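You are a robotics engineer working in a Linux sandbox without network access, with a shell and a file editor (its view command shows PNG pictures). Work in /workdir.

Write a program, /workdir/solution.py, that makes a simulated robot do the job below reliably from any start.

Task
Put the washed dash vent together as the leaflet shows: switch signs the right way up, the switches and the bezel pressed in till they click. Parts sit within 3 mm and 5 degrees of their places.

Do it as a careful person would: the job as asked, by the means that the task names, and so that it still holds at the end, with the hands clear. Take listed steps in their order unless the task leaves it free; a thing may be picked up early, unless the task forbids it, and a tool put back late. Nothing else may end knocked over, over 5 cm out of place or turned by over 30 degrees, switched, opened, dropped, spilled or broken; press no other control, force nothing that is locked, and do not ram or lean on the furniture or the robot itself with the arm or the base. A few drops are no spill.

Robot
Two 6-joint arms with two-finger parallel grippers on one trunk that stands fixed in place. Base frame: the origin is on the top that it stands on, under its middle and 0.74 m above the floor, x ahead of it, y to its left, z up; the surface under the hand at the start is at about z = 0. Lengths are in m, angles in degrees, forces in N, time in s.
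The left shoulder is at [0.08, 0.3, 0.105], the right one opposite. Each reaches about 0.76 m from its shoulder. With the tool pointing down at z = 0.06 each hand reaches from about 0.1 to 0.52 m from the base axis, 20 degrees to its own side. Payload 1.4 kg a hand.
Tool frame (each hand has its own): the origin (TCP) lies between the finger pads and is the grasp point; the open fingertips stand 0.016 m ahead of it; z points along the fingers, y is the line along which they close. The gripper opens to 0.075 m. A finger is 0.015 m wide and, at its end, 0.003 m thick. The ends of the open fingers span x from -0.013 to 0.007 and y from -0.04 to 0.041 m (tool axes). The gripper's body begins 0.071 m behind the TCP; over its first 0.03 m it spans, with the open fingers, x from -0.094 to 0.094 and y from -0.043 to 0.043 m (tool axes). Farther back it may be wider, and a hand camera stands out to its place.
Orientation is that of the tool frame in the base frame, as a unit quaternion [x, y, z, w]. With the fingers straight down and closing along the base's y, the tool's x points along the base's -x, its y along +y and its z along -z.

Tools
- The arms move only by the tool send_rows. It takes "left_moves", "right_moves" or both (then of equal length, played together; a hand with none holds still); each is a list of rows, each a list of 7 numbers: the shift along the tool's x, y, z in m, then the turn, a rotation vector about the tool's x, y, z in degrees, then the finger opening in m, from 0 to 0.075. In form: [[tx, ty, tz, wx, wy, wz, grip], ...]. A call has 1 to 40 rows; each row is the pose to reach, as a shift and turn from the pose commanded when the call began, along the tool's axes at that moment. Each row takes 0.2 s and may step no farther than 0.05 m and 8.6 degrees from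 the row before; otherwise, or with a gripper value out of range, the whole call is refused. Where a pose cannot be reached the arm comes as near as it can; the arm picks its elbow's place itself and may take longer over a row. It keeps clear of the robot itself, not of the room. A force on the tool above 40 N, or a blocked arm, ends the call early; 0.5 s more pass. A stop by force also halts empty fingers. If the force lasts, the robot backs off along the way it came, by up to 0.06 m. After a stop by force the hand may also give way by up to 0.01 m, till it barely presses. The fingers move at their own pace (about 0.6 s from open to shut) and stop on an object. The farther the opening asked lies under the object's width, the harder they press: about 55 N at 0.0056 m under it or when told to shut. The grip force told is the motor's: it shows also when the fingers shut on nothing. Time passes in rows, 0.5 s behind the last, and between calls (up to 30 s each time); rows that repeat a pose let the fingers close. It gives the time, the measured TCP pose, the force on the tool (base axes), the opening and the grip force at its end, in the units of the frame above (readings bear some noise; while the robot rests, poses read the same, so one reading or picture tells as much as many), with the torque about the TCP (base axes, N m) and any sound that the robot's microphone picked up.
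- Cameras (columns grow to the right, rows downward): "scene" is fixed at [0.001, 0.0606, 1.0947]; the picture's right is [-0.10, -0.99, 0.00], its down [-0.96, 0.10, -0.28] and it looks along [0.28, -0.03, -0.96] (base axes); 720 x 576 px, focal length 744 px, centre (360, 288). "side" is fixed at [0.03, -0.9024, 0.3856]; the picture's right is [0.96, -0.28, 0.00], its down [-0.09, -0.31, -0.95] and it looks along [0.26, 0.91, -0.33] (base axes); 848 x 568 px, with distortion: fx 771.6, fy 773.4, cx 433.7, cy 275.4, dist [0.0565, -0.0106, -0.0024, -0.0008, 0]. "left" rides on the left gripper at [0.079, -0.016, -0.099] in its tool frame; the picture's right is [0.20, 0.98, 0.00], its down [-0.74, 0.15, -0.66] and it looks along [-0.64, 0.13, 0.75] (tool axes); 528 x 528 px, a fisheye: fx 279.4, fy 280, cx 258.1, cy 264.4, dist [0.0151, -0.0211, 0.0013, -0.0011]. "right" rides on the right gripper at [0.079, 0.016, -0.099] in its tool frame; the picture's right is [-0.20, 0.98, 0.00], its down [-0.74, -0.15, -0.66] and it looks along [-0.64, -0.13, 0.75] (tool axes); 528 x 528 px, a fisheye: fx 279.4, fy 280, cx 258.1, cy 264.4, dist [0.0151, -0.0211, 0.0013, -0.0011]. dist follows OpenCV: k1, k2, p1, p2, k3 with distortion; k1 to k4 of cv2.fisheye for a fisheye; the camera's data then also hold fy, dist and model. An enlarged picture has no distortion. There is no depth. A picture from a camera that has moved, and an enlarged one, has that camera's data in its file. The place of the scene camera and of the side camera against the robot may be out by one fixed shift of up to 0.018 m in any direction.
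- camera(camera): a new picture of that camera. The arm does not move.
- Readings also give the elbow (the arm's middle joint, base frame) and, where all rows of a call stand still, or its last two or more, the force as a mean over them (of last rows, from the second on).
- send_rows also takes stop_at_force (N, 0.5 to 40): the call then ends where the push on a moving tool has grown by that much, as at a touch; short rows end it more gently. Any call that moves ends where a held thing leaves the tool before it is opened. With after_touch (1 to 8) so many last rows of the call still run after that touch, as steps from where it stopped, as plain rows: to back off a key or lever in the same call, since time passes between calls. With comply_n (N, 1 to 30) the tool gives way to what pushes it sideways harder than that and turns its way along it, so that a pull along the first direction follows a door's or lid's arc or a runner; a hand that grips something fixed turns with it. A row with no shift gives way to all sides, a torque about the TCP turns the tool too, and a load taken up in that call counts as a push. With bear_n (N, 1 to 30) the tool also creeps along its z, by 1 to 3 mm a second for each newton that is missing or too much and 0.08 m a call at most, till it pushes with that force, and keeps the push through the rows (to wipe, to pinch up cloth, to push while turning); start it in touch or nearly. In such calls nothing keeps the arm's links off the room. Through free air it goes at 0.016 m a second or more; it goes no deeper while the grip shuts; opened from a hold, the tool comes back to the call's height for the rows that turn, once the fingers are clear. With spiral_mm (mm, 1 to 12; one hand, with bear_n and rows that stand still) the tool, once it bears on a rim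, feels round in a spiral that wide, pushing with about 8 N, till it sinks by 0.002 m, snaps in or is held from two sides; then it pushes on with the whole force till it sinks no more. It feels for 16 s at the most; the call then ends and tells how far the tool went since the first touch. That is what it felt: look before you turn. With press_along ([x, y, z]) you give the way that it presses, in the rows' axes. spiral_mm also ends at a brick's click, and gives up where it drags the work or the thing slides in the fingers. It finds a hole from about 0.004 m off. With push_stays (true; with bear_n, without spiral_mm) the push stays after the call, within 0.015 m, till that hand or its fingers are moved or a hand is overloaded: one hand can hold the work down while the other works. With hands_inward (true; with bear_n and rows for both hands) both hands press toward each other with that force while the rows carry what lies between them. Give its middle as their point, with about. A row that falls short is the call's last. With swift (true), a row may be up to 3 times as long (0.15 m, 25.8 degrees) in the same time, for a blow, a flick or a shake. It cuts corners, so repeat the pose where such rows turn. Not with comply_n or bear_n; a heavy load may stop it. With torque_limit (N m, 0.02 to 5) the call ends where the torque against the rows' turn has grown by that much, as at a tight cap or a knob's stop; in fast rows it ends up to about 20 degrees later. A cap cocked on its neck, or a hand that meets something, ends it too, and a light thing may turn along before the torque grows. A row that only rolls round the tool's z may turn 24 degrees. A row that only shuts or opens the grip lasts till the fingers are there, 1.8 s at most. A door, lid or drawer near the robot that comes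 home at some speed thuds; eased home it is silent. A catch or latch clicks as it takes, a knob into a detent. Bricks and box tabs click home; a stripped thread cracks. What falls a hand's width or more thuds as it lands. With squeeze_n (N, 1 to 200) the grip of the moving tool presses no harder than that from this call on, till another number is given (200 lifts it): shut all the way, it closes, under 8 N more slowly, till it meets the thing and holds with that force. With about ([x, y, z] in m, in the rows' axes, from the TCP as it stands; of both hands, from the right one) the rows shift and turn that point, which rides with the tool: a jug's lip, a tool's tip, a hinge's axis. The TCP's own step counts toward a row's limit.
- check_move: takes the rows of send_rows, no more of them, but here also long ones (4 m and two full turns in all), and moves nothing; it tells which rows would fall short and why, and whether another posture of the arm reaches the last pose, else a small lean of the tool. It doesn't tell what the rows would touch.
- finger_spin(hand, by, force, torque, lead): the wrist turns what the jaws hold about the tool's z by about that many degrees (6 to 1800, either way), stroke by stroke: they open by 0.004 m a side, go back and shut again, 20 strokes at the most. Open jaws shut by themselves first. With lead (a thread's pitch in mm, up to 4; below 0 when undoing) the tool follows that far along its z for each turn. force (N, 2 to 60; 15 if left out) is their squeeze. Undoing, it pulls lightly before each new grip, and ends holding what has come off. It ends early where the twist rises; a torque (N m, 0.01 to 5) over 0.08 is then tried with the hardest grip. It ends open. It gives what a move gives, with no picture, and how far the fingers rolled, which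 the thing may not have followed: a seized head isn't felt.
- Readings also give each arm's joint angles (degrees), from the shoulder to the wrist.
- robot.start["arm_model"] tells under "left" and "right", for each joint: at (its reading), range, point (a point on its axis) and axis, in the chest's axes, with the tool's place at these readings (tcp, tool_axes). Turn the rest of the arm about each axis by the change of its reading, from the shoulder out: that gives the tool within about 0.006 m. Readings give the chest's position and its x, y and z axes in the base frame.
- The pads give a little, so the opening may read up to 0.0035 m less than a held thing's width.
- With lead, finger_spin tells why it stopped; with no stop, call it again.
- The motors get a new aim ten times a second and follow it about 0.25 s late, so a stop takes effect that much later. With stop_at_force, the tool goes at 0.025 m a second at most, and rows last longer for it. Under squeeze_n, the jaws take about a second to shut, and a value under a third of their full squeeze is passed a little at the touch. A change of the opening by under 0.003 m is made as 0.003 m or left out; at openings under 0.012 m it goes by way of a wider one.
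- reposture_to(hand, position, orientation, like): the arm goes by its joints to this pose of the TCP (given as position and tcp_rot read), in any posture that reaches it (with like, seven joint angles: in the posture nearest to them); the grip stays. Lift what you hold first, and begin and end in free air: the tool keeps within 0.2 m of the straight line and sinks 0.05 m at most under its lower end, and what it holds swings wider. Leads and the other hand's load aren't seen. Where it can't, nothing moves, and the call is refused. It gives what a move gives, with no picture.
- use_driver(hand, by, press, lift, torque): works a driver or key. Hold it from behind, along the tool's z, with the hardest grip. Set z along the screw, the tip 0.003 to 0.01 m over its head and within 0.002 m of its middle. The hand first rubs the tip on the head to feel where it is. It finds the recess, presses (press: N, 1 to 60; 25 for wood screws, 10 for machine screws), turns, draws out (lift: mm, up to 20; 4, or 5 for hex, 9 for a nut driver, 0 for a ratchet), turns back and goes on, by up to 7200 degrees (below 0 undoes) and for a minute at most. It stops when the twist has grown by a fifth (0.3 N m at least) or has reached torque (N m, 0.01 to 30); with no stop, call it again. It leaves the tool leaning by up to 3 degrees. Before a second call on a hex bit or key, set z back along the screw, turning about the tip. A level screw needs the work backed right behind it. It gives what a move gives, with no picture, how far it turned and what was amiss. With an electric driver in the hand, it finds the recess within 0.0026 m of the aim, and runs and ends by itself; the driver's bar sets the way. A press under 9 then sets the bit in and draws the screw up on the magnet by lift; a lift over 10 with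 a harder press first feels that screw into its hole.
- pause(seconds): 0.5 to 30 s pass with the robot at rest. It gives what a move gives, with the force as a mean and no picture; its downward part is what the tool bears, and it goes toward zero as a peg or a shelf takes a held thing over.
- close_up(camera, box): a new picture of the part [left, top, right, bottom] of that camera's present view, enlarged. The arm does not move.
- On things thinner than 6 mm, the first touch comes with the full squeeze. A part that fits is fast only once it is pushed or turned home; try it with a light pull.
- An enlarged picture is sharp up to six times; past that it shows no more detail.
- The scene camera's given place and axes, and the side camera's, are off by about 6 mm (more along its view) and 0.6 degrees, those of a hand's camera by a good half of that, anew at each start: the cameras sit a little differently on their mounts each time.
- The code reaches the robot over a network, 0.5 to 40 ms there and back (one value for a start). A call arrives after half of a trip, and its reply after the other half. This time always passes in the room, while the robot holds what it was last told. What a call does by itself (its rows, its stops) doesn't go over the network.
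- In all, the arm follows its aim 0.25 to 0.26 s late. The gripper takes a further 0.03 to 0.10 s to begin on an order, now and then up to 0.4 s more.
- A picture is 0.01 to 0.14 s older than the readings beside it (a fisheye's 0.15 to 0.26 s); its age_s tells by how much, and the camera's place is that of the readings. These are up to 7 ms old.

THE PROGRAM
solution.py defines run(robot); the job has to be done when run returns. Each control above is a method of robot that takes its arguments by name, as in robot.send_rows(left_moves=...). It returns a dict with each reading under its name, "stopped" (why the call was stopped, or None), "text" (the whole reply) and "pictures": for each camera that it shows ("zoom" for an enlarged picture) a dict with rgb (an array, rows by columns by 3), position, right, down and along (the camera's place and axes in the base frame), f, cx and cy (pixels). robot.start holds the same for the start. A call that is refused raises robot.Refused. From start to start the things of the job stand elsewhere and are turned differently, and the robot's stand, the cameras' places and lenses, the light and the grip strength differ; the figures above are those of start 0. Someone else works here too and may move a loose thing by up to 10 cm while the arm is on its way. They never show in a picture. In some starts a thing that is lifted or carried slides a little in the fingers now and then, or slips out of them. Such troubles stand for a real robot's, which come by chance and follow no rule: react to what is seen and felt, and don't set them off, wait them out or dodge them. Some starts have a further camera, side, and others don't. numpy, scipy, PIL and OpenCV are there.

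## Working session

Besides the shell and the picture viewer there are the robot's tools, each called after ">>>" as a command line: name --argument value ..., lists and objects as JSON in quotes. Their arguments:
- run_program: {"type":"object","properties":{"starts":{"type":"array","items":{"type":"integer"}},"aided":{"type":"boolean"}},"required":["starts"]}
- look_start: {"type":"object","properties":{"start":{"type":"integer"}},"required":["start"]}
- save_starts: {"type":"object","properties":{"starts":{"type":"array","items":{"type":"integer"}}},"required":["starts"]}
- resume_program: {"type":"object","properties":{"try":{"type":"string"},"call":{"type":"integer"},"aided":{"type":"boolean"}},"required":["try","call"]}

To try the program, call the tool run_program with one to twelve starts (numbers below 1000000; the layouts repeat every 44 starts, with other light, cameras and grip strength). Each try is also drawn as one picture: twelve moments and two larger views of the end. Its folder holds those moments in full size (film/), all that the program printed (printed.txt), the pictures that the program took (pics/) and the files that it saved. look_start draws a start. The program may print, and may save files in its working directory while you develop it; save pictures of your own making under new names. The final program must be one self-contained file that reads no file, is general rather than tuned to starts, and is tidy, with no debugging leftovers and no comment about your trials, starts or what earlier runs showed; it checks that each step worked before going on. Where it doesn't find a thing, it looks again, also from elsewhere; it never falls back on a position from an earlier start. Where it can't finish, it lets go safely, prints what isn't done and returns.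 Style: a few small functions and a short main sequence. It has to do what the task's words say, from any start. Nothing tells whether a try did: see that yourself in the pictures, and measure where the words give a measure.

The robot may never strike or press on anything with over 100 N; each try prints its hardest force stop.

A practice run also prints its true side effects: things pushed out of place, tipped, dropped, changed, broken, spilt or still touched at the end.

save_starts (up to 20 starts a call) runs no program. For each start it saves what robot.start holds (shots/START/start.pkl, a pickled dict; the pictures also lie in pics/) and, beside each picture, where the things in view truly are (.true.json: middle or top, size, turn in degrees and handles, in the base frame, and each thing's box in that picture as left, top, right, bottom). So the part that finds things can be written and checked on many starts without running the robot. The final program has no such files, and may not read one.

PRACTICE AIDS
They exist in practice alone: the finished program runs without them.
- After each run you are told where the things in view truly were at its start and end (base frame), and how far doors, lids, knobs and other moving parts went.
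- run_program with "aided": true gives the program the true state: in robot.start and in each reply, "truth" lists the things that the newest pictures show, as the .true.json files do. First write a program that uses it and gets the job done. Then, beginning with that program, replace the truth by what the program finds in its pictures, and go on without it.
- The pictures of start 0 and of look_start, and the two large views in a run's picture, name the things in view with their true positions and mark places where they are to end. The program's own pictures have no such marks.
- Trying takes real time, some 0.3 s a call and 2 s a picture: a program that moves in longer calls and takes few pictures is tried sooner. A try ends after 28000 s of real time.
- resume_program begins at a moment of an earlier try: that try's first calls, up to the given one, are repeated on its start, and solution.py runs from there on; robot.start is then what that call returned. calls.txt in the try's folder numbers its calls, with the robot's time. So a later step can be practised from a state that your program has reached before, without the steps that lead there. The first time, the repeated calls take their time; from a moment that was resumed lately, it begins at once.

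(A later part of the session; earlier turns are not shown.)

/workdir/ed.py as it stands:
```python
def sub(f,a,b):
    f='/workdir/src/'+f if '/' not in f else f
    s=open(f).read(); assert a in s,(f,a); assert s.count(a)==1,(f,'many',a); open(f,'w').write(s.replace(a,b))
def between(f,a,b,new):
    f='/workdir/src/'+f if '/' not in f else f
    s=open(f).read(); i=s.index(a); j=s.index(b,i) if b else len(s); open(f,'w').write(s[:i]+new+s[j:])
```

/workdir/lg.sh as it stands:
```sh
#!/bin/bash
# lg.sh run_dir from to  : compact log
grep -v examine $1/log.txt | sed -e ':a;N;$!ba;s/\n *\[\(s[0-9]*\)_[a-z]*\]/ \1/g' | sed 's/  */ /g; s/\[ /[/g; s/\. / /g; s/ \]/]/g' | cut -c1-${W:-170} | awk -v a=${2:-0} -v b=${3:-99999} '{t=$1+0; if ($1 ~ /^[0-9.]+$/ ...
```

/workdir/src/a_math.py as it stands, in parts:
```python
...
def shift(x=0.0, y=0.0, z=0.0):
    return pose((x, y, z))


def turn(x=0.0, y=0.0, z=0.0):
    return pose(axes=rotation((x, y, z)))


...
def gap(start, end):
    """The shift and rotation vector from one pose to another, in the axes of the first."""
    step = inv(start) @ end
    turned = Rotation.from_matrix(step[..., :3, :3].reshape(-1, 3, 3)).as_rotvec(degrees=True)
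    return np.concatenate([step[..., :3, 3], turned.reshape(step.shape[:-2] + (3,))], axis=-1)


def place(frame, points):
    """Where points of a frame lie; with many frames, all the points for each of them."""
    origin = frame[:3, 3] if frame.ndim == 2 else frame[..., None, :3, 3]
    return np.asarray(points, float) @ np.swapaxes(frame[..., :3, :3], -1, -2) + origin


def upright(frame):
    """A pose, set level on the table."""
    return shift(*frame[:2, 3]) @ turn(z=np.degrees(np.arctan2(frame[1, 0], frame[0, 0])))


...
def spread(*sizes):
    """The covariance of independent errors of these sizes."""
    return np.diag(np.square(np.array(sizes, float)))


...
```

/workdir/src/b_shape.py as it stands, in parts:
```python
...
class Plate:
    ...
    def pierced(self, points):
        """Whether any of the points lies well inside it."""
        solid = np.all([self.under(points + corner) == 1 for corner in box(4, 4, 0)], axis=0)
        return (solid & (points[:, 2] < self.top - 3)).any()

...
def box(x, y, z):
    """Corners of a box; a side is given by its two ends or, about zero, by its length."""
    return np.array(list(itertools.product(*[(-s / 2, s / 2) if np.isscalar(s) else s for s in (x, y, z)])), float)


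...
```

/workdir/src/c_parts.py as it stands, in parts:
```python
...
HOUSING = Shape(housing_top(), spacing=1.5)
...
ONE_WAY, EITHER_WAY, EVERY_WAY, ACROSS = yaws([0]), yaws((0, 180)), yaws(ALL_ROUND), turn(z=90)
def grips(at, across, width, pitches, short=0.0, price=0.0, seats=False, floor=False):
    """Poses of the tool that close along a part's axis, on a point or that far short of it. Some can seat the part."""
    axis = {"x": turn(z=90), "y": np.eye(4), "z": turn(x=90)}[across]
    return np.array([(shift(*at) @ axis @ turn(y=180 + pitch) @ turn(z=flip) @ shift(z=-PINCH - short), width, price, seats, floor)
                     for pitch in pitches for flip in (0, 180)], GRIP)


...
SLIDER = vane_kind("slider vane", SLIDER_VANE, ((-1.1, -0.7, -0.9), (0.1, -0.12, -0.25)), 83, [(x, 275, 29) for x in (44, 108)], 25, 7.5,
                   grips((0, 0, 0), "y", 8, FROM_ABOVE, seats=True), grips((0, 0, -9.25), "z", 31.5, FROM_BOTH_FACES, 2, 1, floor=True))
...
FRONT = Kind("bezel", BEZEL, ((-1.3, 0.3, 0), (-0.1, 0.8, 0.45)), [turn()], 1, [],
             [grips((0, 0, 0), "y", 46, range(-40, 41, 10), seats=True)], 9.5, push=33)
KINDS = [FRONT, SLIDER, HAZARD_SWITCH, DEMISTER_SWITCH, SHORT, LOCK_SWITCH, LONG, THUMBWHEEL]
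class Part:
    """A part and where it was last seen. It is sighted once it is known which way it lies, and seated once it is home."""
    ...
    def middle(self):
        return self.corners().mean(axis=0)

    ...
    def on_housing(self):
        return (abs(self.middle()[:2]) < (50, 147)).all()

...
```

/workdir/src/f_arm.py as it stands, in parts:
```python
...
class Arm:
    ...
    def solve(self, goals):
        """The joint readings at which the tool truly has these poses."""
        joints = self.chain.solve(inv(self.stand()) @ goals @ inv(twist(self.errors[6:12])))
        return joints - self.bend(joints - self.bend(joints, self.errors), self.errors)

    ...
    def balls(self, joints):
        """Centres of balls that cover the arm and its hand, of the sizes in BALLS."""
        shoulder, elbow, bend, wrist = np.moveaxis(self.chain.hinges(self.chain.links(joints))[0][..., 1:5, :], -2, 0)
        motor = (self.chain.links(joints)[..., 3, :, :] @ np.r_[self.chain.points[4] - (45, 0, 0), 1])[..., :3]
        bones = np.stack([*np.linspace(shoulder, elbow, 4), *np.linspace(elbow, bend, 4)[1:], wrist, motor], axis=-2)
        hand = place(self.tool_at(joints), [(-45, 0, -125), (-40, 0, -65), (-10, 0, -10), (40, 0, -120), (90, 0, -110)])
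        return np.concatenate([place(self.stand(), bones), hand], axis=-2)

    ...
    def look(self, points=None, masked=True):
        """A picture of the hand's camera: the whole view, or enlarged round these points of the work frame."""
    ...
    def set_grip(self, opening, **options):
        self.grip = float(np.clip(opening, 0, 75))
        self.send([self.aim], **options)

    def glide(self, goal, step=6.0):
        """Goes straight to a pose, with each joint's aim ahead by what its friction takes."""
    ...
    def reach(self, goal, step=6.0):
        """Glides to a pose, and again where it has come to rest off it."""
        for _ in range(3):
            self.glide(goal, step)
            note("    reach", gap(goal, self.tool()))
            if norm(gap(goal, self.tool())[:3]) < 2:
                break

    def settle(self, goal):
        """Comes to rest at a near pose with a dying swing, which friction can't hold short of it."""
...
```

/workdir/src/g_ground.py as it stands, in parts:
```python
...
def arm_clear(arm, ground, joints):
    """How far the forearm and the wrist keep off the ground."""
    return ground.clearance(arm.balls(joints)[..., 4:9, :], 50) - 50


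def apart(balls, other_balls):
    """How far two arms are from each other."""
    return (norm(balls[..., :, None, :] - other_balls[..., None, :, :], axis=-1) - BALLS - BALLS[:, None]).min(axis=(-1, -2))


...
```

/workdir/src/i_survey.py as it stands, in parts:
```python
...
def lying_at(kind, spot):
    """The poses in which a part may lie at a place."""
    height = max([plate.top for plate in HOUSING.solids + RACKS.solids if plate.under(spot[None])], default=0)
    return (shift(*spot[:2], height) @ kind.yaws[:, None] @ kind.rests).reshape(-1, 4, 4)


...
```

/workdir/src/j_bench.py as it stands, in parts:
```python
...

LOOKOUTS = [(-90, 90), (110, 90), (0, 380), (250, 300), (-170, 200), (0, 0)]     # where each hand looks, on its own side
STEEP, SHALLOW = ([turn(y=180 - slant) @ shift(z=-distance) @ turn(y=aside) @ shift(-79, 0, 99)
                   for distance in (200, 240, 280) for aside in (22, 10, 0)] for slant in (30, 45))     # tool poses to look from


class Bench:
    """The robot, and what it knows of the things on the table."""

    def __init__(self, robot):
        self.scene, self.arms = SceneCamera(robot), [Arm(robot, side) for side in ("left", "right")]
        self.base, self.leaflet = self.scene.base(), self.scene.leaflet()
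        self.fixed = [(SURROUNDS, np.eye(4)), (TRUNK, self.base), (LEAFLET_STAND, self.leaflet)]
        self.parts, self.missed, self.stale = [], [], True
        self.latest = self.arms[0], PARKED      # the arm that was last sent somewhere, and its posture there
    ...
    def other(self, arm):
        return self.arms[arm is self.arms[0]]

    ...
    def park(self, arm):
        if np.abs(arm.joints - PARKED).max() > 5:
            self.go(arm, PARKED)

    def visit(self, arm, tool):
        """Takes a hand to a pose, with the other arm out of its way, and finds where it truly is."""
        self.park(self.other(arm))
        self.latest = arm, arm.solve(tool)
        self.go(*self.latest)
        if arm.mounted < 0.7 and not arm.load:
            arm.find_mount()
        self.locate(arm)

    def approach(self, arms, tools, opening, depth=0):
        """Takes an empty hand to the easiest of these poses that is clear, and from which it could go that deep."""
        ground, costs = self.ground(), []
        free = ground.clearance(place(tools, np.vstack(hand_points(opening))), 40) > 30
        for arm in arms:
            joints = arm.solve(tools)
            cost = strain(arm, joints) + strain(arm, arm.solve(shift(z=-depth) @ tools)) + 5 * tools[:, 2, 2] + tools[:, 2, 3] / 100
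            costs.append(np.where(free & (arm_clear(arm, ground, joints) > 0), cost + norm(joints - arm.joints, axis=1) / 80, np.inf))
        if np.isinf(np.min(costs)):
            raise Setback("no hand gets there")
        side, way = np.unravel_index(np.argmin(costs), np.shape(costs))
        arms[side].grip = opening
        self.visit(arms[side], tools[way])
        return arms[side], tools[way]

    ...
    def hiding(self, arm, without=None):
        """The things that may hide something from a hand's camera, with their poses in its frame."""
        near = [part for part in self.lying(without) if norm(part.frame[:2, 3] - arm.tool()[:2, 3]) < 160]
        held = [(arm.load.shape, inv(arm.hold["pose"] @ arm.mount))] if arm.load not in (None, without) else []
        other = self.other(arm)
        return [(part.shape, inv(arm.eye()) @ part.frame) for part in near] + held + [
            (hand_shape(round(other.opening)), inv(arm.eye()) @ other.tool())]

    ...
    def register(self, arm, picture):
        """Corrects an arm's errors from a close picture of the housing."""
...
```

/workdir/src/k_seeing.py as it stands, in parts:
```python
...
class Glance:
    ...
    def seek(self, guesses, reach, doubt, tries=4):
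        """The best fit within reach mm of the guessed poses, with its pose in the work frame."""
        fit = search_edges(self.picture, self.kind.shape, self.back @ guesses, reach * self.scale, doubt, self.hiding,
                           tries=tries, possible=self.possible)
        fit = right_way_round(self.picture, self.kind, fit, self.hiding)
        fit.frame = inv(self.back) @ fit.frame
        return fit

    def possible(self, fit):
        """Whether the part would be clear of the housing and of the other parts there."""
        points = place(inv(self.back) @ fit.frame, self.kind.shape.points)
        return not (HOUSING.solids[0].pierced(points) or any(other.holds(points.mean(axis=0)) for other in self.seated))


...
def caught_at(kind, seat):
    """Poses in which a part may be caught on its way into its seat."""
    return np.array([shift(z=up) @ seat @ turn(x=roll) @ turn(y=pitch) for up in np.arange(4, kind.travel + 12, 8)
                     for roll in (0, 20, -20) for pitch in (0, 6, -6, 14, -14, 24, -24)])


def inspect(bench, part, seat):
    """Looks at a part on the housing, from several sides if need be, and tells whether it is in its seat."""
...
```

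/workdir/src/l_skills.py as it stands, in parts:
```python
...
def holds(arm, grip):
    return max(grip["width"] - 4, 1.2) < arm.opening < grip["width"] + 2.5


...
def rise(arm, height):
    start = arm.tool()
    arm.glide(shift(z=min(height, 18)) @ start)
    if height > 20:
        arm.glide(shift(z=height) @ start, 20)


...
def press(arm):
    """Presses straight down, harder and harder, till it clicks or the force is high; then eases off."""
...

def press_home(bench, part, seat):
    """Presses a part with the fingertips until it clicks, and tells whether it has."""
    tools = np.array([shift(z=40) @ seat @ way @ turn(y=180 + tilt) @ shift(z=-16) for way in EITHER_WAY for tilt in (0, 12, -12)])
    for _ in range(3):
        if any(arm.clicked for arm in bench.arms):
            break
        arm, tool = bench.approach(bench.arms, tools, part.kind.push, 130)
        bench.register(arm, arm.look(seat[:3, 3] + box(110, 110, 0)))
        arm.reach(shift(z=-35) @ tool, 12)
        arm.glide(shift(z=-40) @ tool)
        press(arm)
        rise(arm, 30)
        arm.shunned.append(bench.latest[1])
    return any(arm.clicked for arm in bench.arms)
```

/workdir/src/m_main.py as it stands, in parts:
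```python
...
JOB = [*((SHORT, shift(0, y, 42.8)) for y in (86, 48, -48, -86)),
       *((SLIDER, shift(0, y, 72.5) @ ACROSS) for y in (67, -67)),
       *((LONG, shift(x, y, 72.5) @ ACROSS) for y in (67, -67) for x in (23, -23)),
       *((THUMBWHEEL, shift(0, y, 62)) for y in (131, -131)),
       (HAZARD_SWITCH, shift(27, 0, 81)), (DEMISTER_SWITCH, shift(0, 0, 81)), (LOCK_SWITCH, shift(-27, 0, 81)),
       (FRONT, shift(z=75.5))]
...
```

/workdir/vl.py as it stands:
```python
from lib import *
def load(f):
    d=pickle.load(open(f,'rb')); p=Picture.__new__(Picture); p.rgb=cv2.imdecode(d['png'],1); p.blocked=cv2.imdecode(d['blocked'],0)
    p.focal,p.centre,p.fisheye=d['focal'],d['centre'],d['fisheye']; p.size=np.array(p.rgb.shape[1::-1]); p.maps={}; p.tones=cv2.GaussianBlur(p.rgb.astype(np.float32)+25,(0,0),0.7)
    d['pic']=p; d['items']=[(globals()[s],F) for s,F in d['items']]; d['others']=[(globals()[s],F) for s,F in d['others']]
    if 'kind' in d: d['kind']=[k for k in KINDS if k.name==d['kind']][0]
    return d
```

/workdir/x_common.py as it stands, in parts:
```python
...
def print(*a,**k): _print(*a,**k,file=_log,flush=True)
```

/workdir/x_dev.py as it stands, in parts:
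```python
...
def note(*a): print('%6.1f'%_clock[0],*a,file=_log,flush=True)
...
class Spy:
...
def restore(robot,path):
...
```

View /workdir/v/a.png

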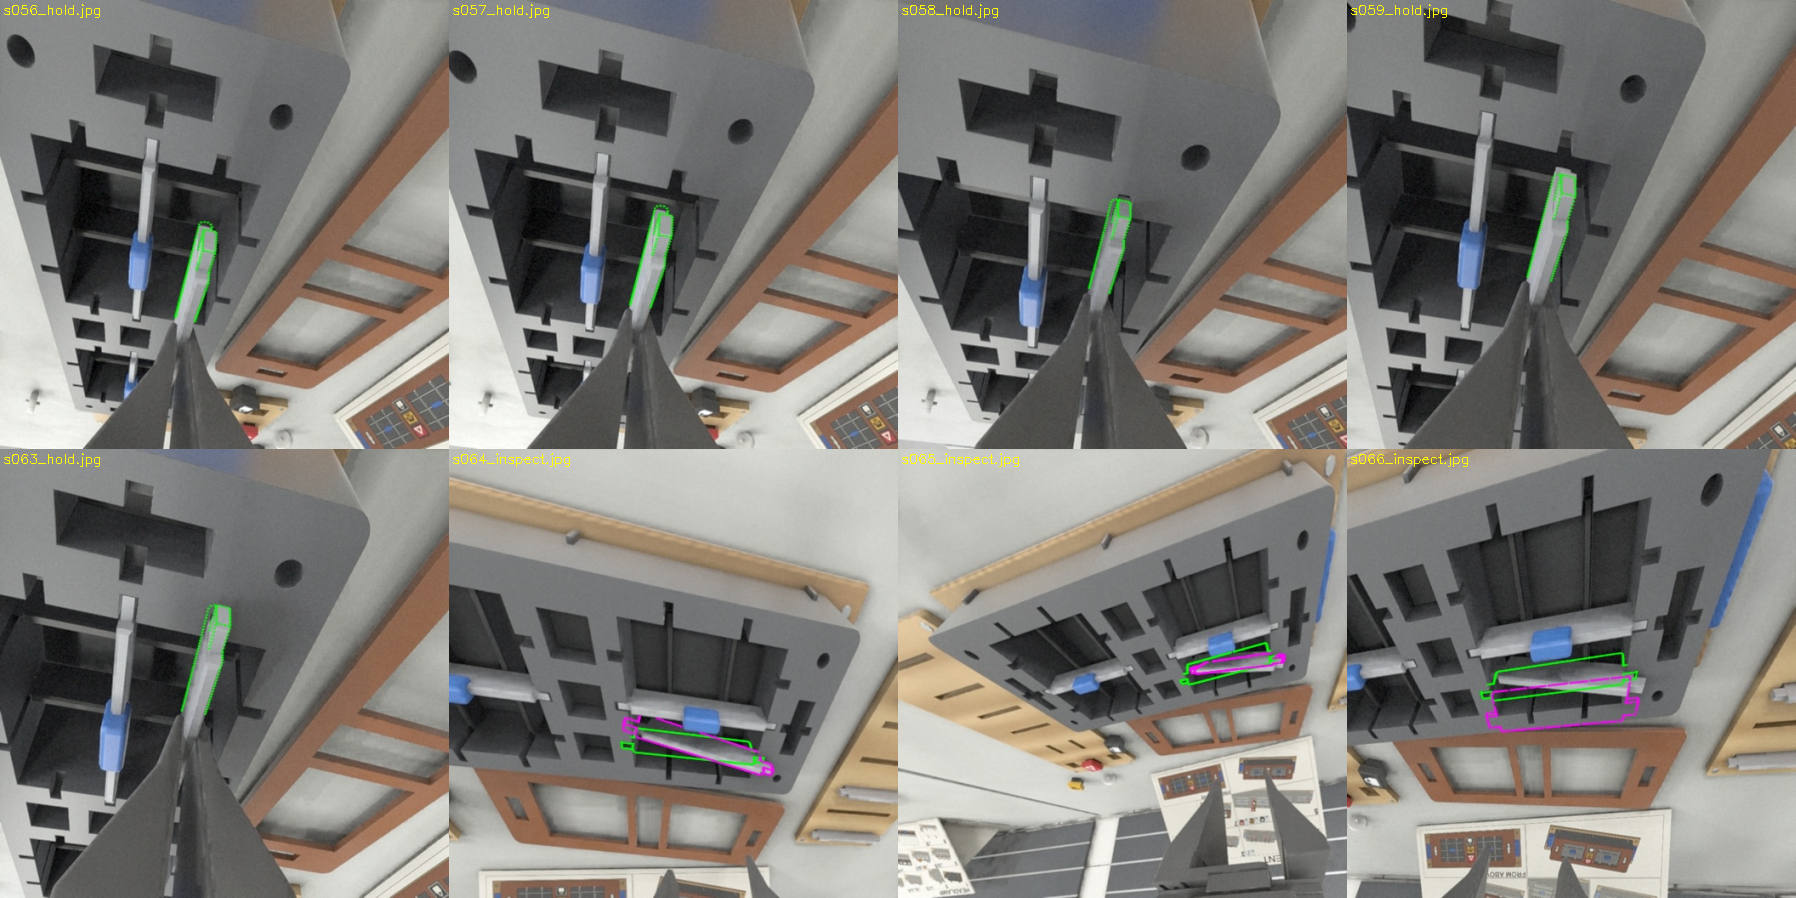

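```bash
cd /workdir && git status 2>/dev/null | head -3; mkdir -p bak && cp -r src bak/src_029 && cat > e1.py <<'E'
from ed import *
# viewpoints and a watcher
between('j_bench.py','LOOKOUTS =','class Bench','''LOOKOUTS = [(-90, 90), (110, 90), (0, 380), (250, 300), (-170, 200), (0, 0)]     # where each hand looks, on its own side


def viewpoints(slant, distances=(200, 240, 280), rolls=(0,)):
    """Poses of a tool whose camera looks at the origin, from that many degrees off the upright."""
    return [turn(y=180 - slant) @ shift(z=-distance) @ turn(z=roll) @ turn(y=aside) @ shift(-79, 0, 99)
            for distance in distances for roll in rolls for aside in (22, 10, 0)]


STEEP, SHALLOW, FROM_AFAR = viewpoints(30), viewpoints(45), viewpoints(55, (280, 340, 400), range(0, 360, 45))


''')
sub('j_bench.py','''        """Takes a hand to a pose, with the other arm out of its way, and finds where it truly is."""
        self.park(self.other(arm))
''','''        """Takes a hand to a pose, with an empty other arm out of its way, and finds where it truly is."""
        if not self.other(arm).load:
            self.park(self.other(arm))
''')
sub('j_bench.py','''            joints = arm.solve(tools)
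            cost =''','''            joints, other = arm.solve(tools), self.other(arm)
            clear = (arm_clear(arm, ground, joints) > 0) & (not other.load or apart(arm.balls(joints), other.balls(other.joints)) > 30)
            cost =''')
sub('j_bench.py','np.where(free & (arm_clear(arm, ground, joints) > 0), cost','np.where(free & clear, cost')
sub('j_bench.py','if norm(part.frame[:2, 3] - arm.tool()[:2, 3]) < 160]','if norm(part.frame[:2, 3] - arm.tool()[:2, 3]) < 160 or part.on_housing()]')
sub('k_seeing.py','''        points = place(inv(self.back) @ fit.frame, self.kind.shape.points)
        return not (HOUSING.solids[0].pierced(points) or any(other.holds(points.mean(axis=0)) for other in self.seated))''',
'''        part = Part(self.kind, inv(self.back) @ fit.frame)
        return not (HOUSING.solids[0].pierced(place(part.frame, part.shape.points)) or any(part.holds(other.middle()) for other in self.seated))''')
sub('c_parts.py','[grips((0, 0, 0), "y", 46, range(-40, 41, 10), seats=True)]','[grips((x, 0, 0), "y", 46, range(-30, 31, 10), seats=True) for x in (-11.5, 11.5)]')
sub('l_skills.py','''def press_home(bench, part, seat):
    """Presses a part with the fingertips until it clicks, and tells whether it has."""
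    tools = np.array([shift(z=40) @ seat @ way @ turn(y=180 + tilt) @ shift(z=-16) for way in EITHER_WAY for tilt in (0, 12, -12)])
    for _ in range(3):
        if any(arm.clicked for arm in bench.arms):
            break
        arm, tool = bench.approach(bench.arms, tools, part.kind.push, 130)
        bench.register(arm, arm.look(seat[:3, 3] + box(110, 110, 0)))
        arm.reach(shift(z=-35) @ tool, 12)
        arm.glide(shift(z=-40) @ tool)
        press(arm)
''','''def come_down(bench, spot, opening, depth):
    """Brings the fingertips of a hand that could go that much deeper to 5 mm over a place; gives the arm and its pose there."""
    tools = np.array([shift(z=45) @ spot @ way @ turn(y=180 + tilt) @ shift(z=-16) for way in EITHER_WAY for tilt in (0, 12, -12)])
    arm, tool = bench.approach(bench.arms, tools, opening, 45 + depth)
    arm.reach(shift(z=-30) @ tool, 12)
    bench.register(arm, arm.look(spot[:3, 3] + box(110, 110, 0)))
    arm.reach(shift(z=-40) @ tool)
    return arm, shift(z=-45) @ tool


def straighten(bench, seat):
    """Squeezes the knob of a slider that leans in its slots."""
    arm, tool = come_down(bench, shift(z=-1) @ seat, 22, 0)
    arm.settle(tool)
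    note("  straighten", gap(tool, arm.tool()))
    arm.set_grip(0)
    note("  squeezed", gap(tool, arm.tool()), arm.opening)
    arm.set_grip(22)
    note("  opened", gap(tool, arm.tool()), arm.opening)
    rise(arm, 30)


def press_home(bench, part, seat):
    """Presses a part with the fingertips until it clicks, and tells whether it has."""
    for _ in range(3):
        if any(arm.clicked for arm in bench.arms):
            break
        arm, tool = come_down(bench, seat, part.kind.push, 90)
        arm.glide(tool)
        press(arm)
''')
E
python3 e1.py && cat > x_r6.py <<'E'
def run(robot):
    bench=restore(Spy(robot),'/workdir/runs/029_start1/state_252.pkl')
    sl=[p for p in bench.parts if p.kind is SLIDER]
    for rep in range(3):
      for part in sl:
        seat=min((s for k,s in JOB if k is SLIDER),key=lambda s:norm((s-part.frame)[:3,3]))
        part.seated=False
        inspect(bench,part,seat)
        straighten(bench,seat)
        inspect(bench,part,seat)
        if rep<2:
            arm,tool=come_down(bench,shift(z=-1)@seat,14,0)
            arm.reach(tool); arm.glide(tool@shift(y=7*(-1)**rep),2); arm.glide(tool,2); arm.set_grip(22); rise(arm,30)
        part.seated=True
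E
python3 build.py x_dev.py x_r6.py
```

```text
1931 lines
```

>>> resume_program --try "029_start1" --call 252 --aided true

```text
start 1: the program ran to its end; ended at 584 s after 159 calls; force stops 0; side effects: none; picture: runs/030_start1/film.png
truly, at the start (base frame, m): short vane middle [0.24, -0.245, 0.016], turned -90.0 degrees; short vane middle [0.272, -0.245, 0.016], turned -90.0 degrees; short vane middle [0.304, -0.245, 0.016], turned -90.0 degrees; short vane middle [0.336, -0.245, 0.016], turned -90.0 degrees; long vane middle [0.25, 0.305, 0.017], turned -90.0 degrees; long vane middle [0.282, 0.305, 0.017], turned -90.0 degrees; long vane middle [0.346, 0.305, 0.017], turned -90.0 degrees; long vane middle [0.41, 0.305, 0.017], turned -90.0 degrees; slider vane middle [0.484, 0.371, 0.004], turned -5.0 degrees; slider vane middle [0.494, 0.3, 0.004], turned 34.0 degrees; vent thumbwheel middle [0.553, -0.334, 0.015], turned -55.0 degrees; vent thumbwheel middle [0.424, -0.417, 0.015], turned 134.0 degrees; hazard switch middle [0.53, -0.247, 0.014], turned 131.0 degrees; demister switch middle [0.422, -0.345, 0.014], turned -143.0 degrees; lock switch middle [0.52, -0.138, 0.014], turned -95.0 degrees; vent bezel middle [0.446, 0.055, 0.009], turned -83.0 degrees
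truly, at the end (base frame, m): short vane middle [0.269, 0.116, 0.031], turned 180.0 degrees; short vane middle [0.27, 0.078, 0.031], turned 180.0 degrees; short vane middle [0.27, -0.018, 0.031], turned -180.0 degrees; short vane middle [0.27, -0.056, 0.031], turned -180.0 degrees; long vane middle [0.25, 0.305, 0.017], turned -90.0 degrees; long vane middle [0.282, 0.305, 0.017], turned -90.0 degrees; long vane middle [0.346, 0.305, 0.017], turned -90.0 degrees; long vane middle [0.41, 0.305, 0.017], turned -90.0 degrees; slider vane middle [0.27, -0.037, 0.063], turned 90.0 degrees; slider vane middle [0.27, 0.097, 0.063], turned 90.0 degrees; vent thumbwheel middle [0.553, -0.334, 0.015], turned -55.0 degrees; vent thumbwheel middle [0.424, -0.417, 0.015], turned 134.0 degrees; hazard switch middle [0.53, -0.247, 0.014], turned 131.0 degrees; demister switch middle [0.422, -0.345, 0.014], turned -143.0 degrees; lock switch middle [0.52, -0.138, 0.014], turned -95.0 degrees; vent bezel middle [0.446, 0.055, 0.009], turned -83.0 degrees
```

```bash
cd /workdir && W=400 ./lg.sh runs/030_start1 | grep -v "reach\|guises\|locate\|register" | sed 's/astray.*TRUE/TRUE/' | cut -c1-170
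```

```text
 388.3 inspect slider vane seat 0.86 0.74 301 [0.7 -0.6 0.5 6.1 0.1 -0] TRUE [0 68 63.] err [0 -1 0.2] tilt 8/0 yaw 90 s001
 405.0 straighten [0.6 0.4 0.6 -0 0.1 -0.3]
 405.9 squeezed [0.9 0.6 0.5 -0.1 0.1 -0.3] 7.0
 406.9 opened [0.9 0.7 0.5 -0.1 0.1 -0.3] 22.1
 412.1 inspect slider vane seat 0.90 0.79 297 [0.8 0.2 -0.4 -0.6 0.2 0.1] TRUE [0 68 63.] err [0 -1 0.2] tilt 0/0 yaw 90 s002
 432.1 inspect slider vane seat 0.88 0.80 301 [0.5 -0.6 0.5 6 0.1 -0.1] TRUE [0 -66 63.] err [0 -1 0.2] tilt 8/0 yaw 90 s003
 443.6 straighten [-0.8 -0.1 -1.1 -0.1 -0.1 0.2]
 444.5 squeezed [-0.8 0 -1.2 -0.1 -0.1 0.2] 7.2
 445.4 opened [-0.8 -0.1 -1.2 -0.1 -0.1 0.2] 22.3
 450.7 inspect slider vane seat 0.93 0.86 297 [0.4 -0 -0.3 -0.2 0.1 -0.1] TRUE [0 -67 63.] err [0 0 0.2] tilt 0/0 yaw 90 s004
 470.1 inspect slider vane seat 0.86 0.75 301 [0.7 -0.6 0.5 6 0.1 -0.1] TRUE [0 68 63.] err [0 -1 0.2] tilt 8/0 yaw 90 s005
 480.0 straighten [0.3 0.5 0.2 -0.2 0 -0.2]
 480.9 squeezed [0.6 0.7 0.1 -0.2 -0 -0.2] 7.2
 481.8 opened [0.7 0.9 0.1 -0.2 0 -0.2] 22.3
 487.1 inspect slider vane seat 0.91 0.81 299 [0.7 0 -0.3 -0.8 0.3 0.1] TRUE [0 68 63.] err [0 -1 0.2] tilt 0/0 yaw 90 s006
 505.6 inspect slider vane seat 0.88 0.81 302 [0.3 -0.6 0.5 5.8 0.1 -0.1] TRUE [0 -67 63.] err [0 0 0.2] tilt 8/0 yaw 90 s007
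 516.9 straighten [-0.1 0.2 -0.3 0 0.1 0]
 517.8 squeezed [-0.3 0 -0.3 -0 0.1 0.1] 7.2
 518.7 opened [-0.3 -0.1 -0.3 0 0.1 0.1] 22.3
 524.0 inspect slider vane seat 0.93 0.84 297 [0.3 0.1 -0.4 -0.7 0.1 -0.1] TRUE [0 -67 63.] err [0 0 0.2] tilt 0/0 yaw 90 s008
 541.8 inspect slider vane seat 0.66 0.64 285 [0.4 0.4 -0.8 4.7 -0.2 -0.1] TRUE [0 67 63.] err [0 0 0.2] tilt 8/0 yaw 90 s009
 554.6 straighten [-0.3 -0.3 -0.3 0 -0.2 -0.2]
 555.5 squeezed [-0.4 0.2 -0.3 -0.1 -0.3 -0.1] 7.0
 556.4 opened [-0.4 0.2 -0.3 -0.1 -0.3 -0.1] 22.1
 561.7 inspect slider vane seat 0.92 0.85 297 [0.5 0.2 -0.4 -0.6 0.2 0.1] TRUE [0 67 63.] err [0 0 0.2] tilt 0/0 yaw 90 s010
 565.1 inspect slider vane seat 0.92 0.85 299 [0.2 -0.3 -0 -0.8 0.2 -0.1] TRUE [0 -67 63.] err [0 0 0.2] tilt 0/0 yaw 90 s011
 576.5 straighten [-0.4 -0.6 0.3 -0 0 0.1]
 577.4 squeezed [-0.2 -0.3 0.3 -0 0 0.1] 7.2
 578.3 opened [-0.3 -0.4 0.3 0 0 0.1] 22.1
 583.6 inspect slider vane seat 0.93 0.87 297 [0.1 0 -0.3 -0.5 0.1 0] TRUE [0 -67 63.] err [0 0 0.2] tilt 0/0 yaw 90 s012
```

```bash
cd /workdir && cat > t44.py <<'E'
from vl import *
import sys,time
def note(*a): pass
class G(Glance):
    def __init__(s,d):
        s.picture,s.kind,s.back,s.hiding=d['pic'],d['kind'],d['back'],d['others']; s.seated=[Part([k for k in KINDS if k.shape is sh][0],inv(s.back)@F) for sh,F in d['others'] if any(k.shape is sh for k in KINDS)]
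        s.scale=s.picture.focal[0]/norm(place(s.back,d['seat'][:3,3]))
def truth(d):
    T=[t for t in d['truth'] if t['name'].endswith(d['kind'].name) and 'centre' in t]
    t=min(T,key=lambda t:norm(np.array(t['centre'])*1000-d['W']-d['seat'][:3,3])); return np.array(t['centre'])*1000-d['W'],t['tilt'],t['yaw']
def mid(k,F): cs=k.shape.corners; return place(F,(cs.max(0)+cs.min(0))/2)
def caught2(kind,seat):
    return np.array([shift(z=up) @ seat @ turn(x=roll) @ turn(y=pitch) for up in np.arange(2, kind.travel + 12, 8)
                     for roll in (0, 12,-12,28, -28) for pitch in (0, 4,-4,9, -9, 15, -15, 24, -24)])
for f in sys.argv[1:]:
    d=load(f); g=G(d); k=d['kind']; seat=d['seat']; c,tilt,yaw=truth(d)
    print(f,k.name,c,tilt,yaw)
    for nm,gs,tries in (('caught',caught_at(k,seat),14),('caught2',caught2(k,seat),14),('caught2',caught2(k,seat),40),('lying',lying_at(k,seat[:3,3]),14)):
        t=time.time(); fit=g.seek(gs,15,spread(4,4,4,10,6,6),tries=tries)
        print('   ',nm,tries,'%.2f %.2f'%(fit.support,fit.least),fit.count,'err',mid(k,fit.frame)-c,gap(seat,fit.frame),'%.1fs'%(time.time()-t))
E
python3 t44.py runs/029_start3/s06[456]_inspect.pkl runs/029_start3/s186_inspect.pkl runs/029_start1/s080_inspect.pkl runs/029_start4/s053_inspect.pkl
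```

```text
runs/029_start3/s064_inspect.pkl long vane [21. 73. 62.] 14 -93.0
    caught 14 0.55 0.53 255 err [ 3.53 -5.85  3.05] [  0.25   4.53   3.48 -28.97   0.46  -0.14] 0.4s
    caught2 14 0.73 0.54 269 err [-2.4  -0.11  3.81] [  0.5    5.34   4.55  -5.1  -25.47   2.67] 0.9s
    caught2 40 0.75 0.57 272 err [-4.77 -2.19  7.39] [ -0.85   7.93   8.44  -5.59 -21.89   0.54] 1.5s
    lying 14 0.69 0.39 247 err [-6.49  0.49 11.28] [  6.49   9.28  13.25  -0.47   5.3  169.12] 0.7s
runs/029_start3/s065_inspect.pkl long vane [21. 73. 62.] 14 -93.0
    caught 14 0.54 0.50 277 err [ 0.98 -1.8   9.62] [  1.49   4.58  10.79 -16.9  -12.4    1.88] 0.3s
    caught2 14 0.71 0.49 261 err [-2.28  1.34  3.73] [  2.49   5.22   4.71  -4.79 -22.79   1.92] 0.5s
    caught2 40 0.61 0.59 251 err [-3.64 -0.08  6.  ] [  1.41   5.5    7.16   0.78 -21.1   -0.82] 0.8s
    lying 14 0.53 0.42 269 err [ 6.18 -5.32 14.33] [ -1.24 -16.31   1.49 100.28 -10.53  -4.35] 0.5s
runs/029_start3/s066_inspect.pkl long vane [21. 73. 62.] 14 -93.0
    caught 14 0.47 0.44 271 err [ 0.26 -0.45 -0.18] [  2.57   6.29   0.58 -21.74 -13.93   1.2 ] 0.3s
    caught2 14 0.57 0.41 275 err [-1.04  1.76  5.21] [  2.15   6.01   5.47 -14.71 -26.73   1.88] 0.5s
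    caught2 40 0.64 0.41 258 err [ 0.37 -2.9  -1.97] [ -2.39   2.47  -1.27  -4.81 -25.95   3.55] 0.8s
    lying 14 0.57 0.46 272 err [10.2   1.35 12.23] [  6.72   4.17   0.1   -8.9  134.19 117.85] 0.5s
runs/029_start3/s186_inspect.pkl long vane [23. 68. 60.] 0 90.0
    caught 14 0.71 0.59 258 err [0.5  0.94 4.2 ] [  1.85   3.36   3.59 -17.98  -0.4    0.25] 0.3s
    caught2 14 0.70 0.34 209 err [0.37 5.01 8.5 ] [  0.98   5.04   6.08 -28.04 -22.97   6.97] 0.5s
    caught2 40 0.89 0.70 250 err [-0.55 -0.01  0.24] [ 1.44  0.85  0.22 -1.43  2.06 -1.27] 0.7s
    lying 14 0.61 0.47 272 err [ 9.   -1.48 14.21] [ -1.24 -21.47   1.71  90.07   1.09  -6.58] 0.5s
runs/029_start1/s080_inspect.pkl long vane [ 23. -63.  66.] 7 90.0
    caught 14 0.91 0.86 257 err [ 0.34 -0.48 -0.25] [ 2.18 -0.15  5.67 -0.86 -6.19 -0.71] 0.4s
    caught2 14 0.90 0.78 266 err [-1.79 -0.89  3.55] [ 1.21  2.2   9.39 -1.97 -8.75  0.69] 0.6s
    caught2 40 0.91 0.86 257 err [ 0.45 -0.47 -0.46] [ 2.17 -0.27  5.46 -0.81 -6.26 -0.68] 1.0s
    lying 14 0.78 0.43 265 err [-5.54 -1.71 10.21] [  1.67   6.26  16.18  -4.51   5.05 177.43] 0.6s
runs/029_start4/s053_inspect.pkl slider vane [ 0. 64. 69.] 7 90.0
    caught 14 0.87 0.82 315 err [-0.42  0.17  0.57] [-1.69  0.48  6.25 -0.34  7.05  0.02] 0.3s
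    caught2 14 0.87 0.81 315 err [-0.26  0.15  0.3 ] [-1.73  0.31  5.98 -0.27  6.95  0.06] 0.6s
    caught2 40 0.87 0.81 315 err [-0.26  0.15  0.3 ] [-1.73  0.31  5.98 -0.27  6.95  0.06] 1.1s
    lying 14 0.77 0.58 319 err [-7.55  3.85 12.66] [ 0.81  8.06 18.4  -3.21 -0.14  3.89] 0.6s
```

```bash
cd /workdir && grep -h "pressed" runs/029_start*/log.txt | sed 's/  */ /g'; grep -h "heard" runs/029_start*/log.txt | sed 's/.*heard/heard/' | sort | uniq -c; grep -l "heard: snap" runs/0[012]*/log.txt 2>/dev/null | tr '\n' ' '
```

```text
1343.4 pressed True [-0.7 -0.2 18.6] [27.2 3.3 81.6]
1439.4 pressed True [-1.6 -2.8 22.9] [ 0.4 0.2 81.7]
1519.2 pressed True [-2.5 3.8 27.3] [-28.7 0.3 76.9]
 885.8 pressed True [-2.2 -2.9 24.1] [26.8 -1.1 79.5]
 941.5 pressed True [-2.3 -4.1 27. ] [-1.4 1.5 77.1]
 992.0 pressed True [-0.4 -0. 17.4] [-27.2 0.5 80.8]
 797.2 pressed True [-0.9 -0.9 19.9] [27. 0.1 81.2]
 848.2 pressed True [-1.2 -1. 18.9] [ 1.9 0.8 81.3]
 960.5 pressed True [-0. -2.7 22.4] [-26.9 -0.6 80.3]
1319.1 pressed True [-2.6 3.1 26.3] [27.6 -2.6 78.4]
1398.8 pressed True [-2.5 2.6 26.6] [-2.7 0.1 78.7]
1562.3 pressed True [-0.5 0.8 19.4] [-29.1 -1.1 82.4]
1222.9 pressed True [-1.3 -1.9 21.2] [26. -0.8 80.9]
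1283.5 pressed True [-2.5 -3.9 26.6] [-0.6 1.2 78. ]
1335.2 pressed True [-0.4 -0.1 17.2] [-27.3 0.7 81.6]
     15 heard: snap
runs/022_start1/log.txt runs/023_start1/log.txt runs/024_start14/log.txt runs/024_start2/log.txt runs/029_start0/log.txt runs/029_start1/log.txt runs/029_start2/log.txt runs/029_start4/log.txt runs/029_start5/log.txt 
```

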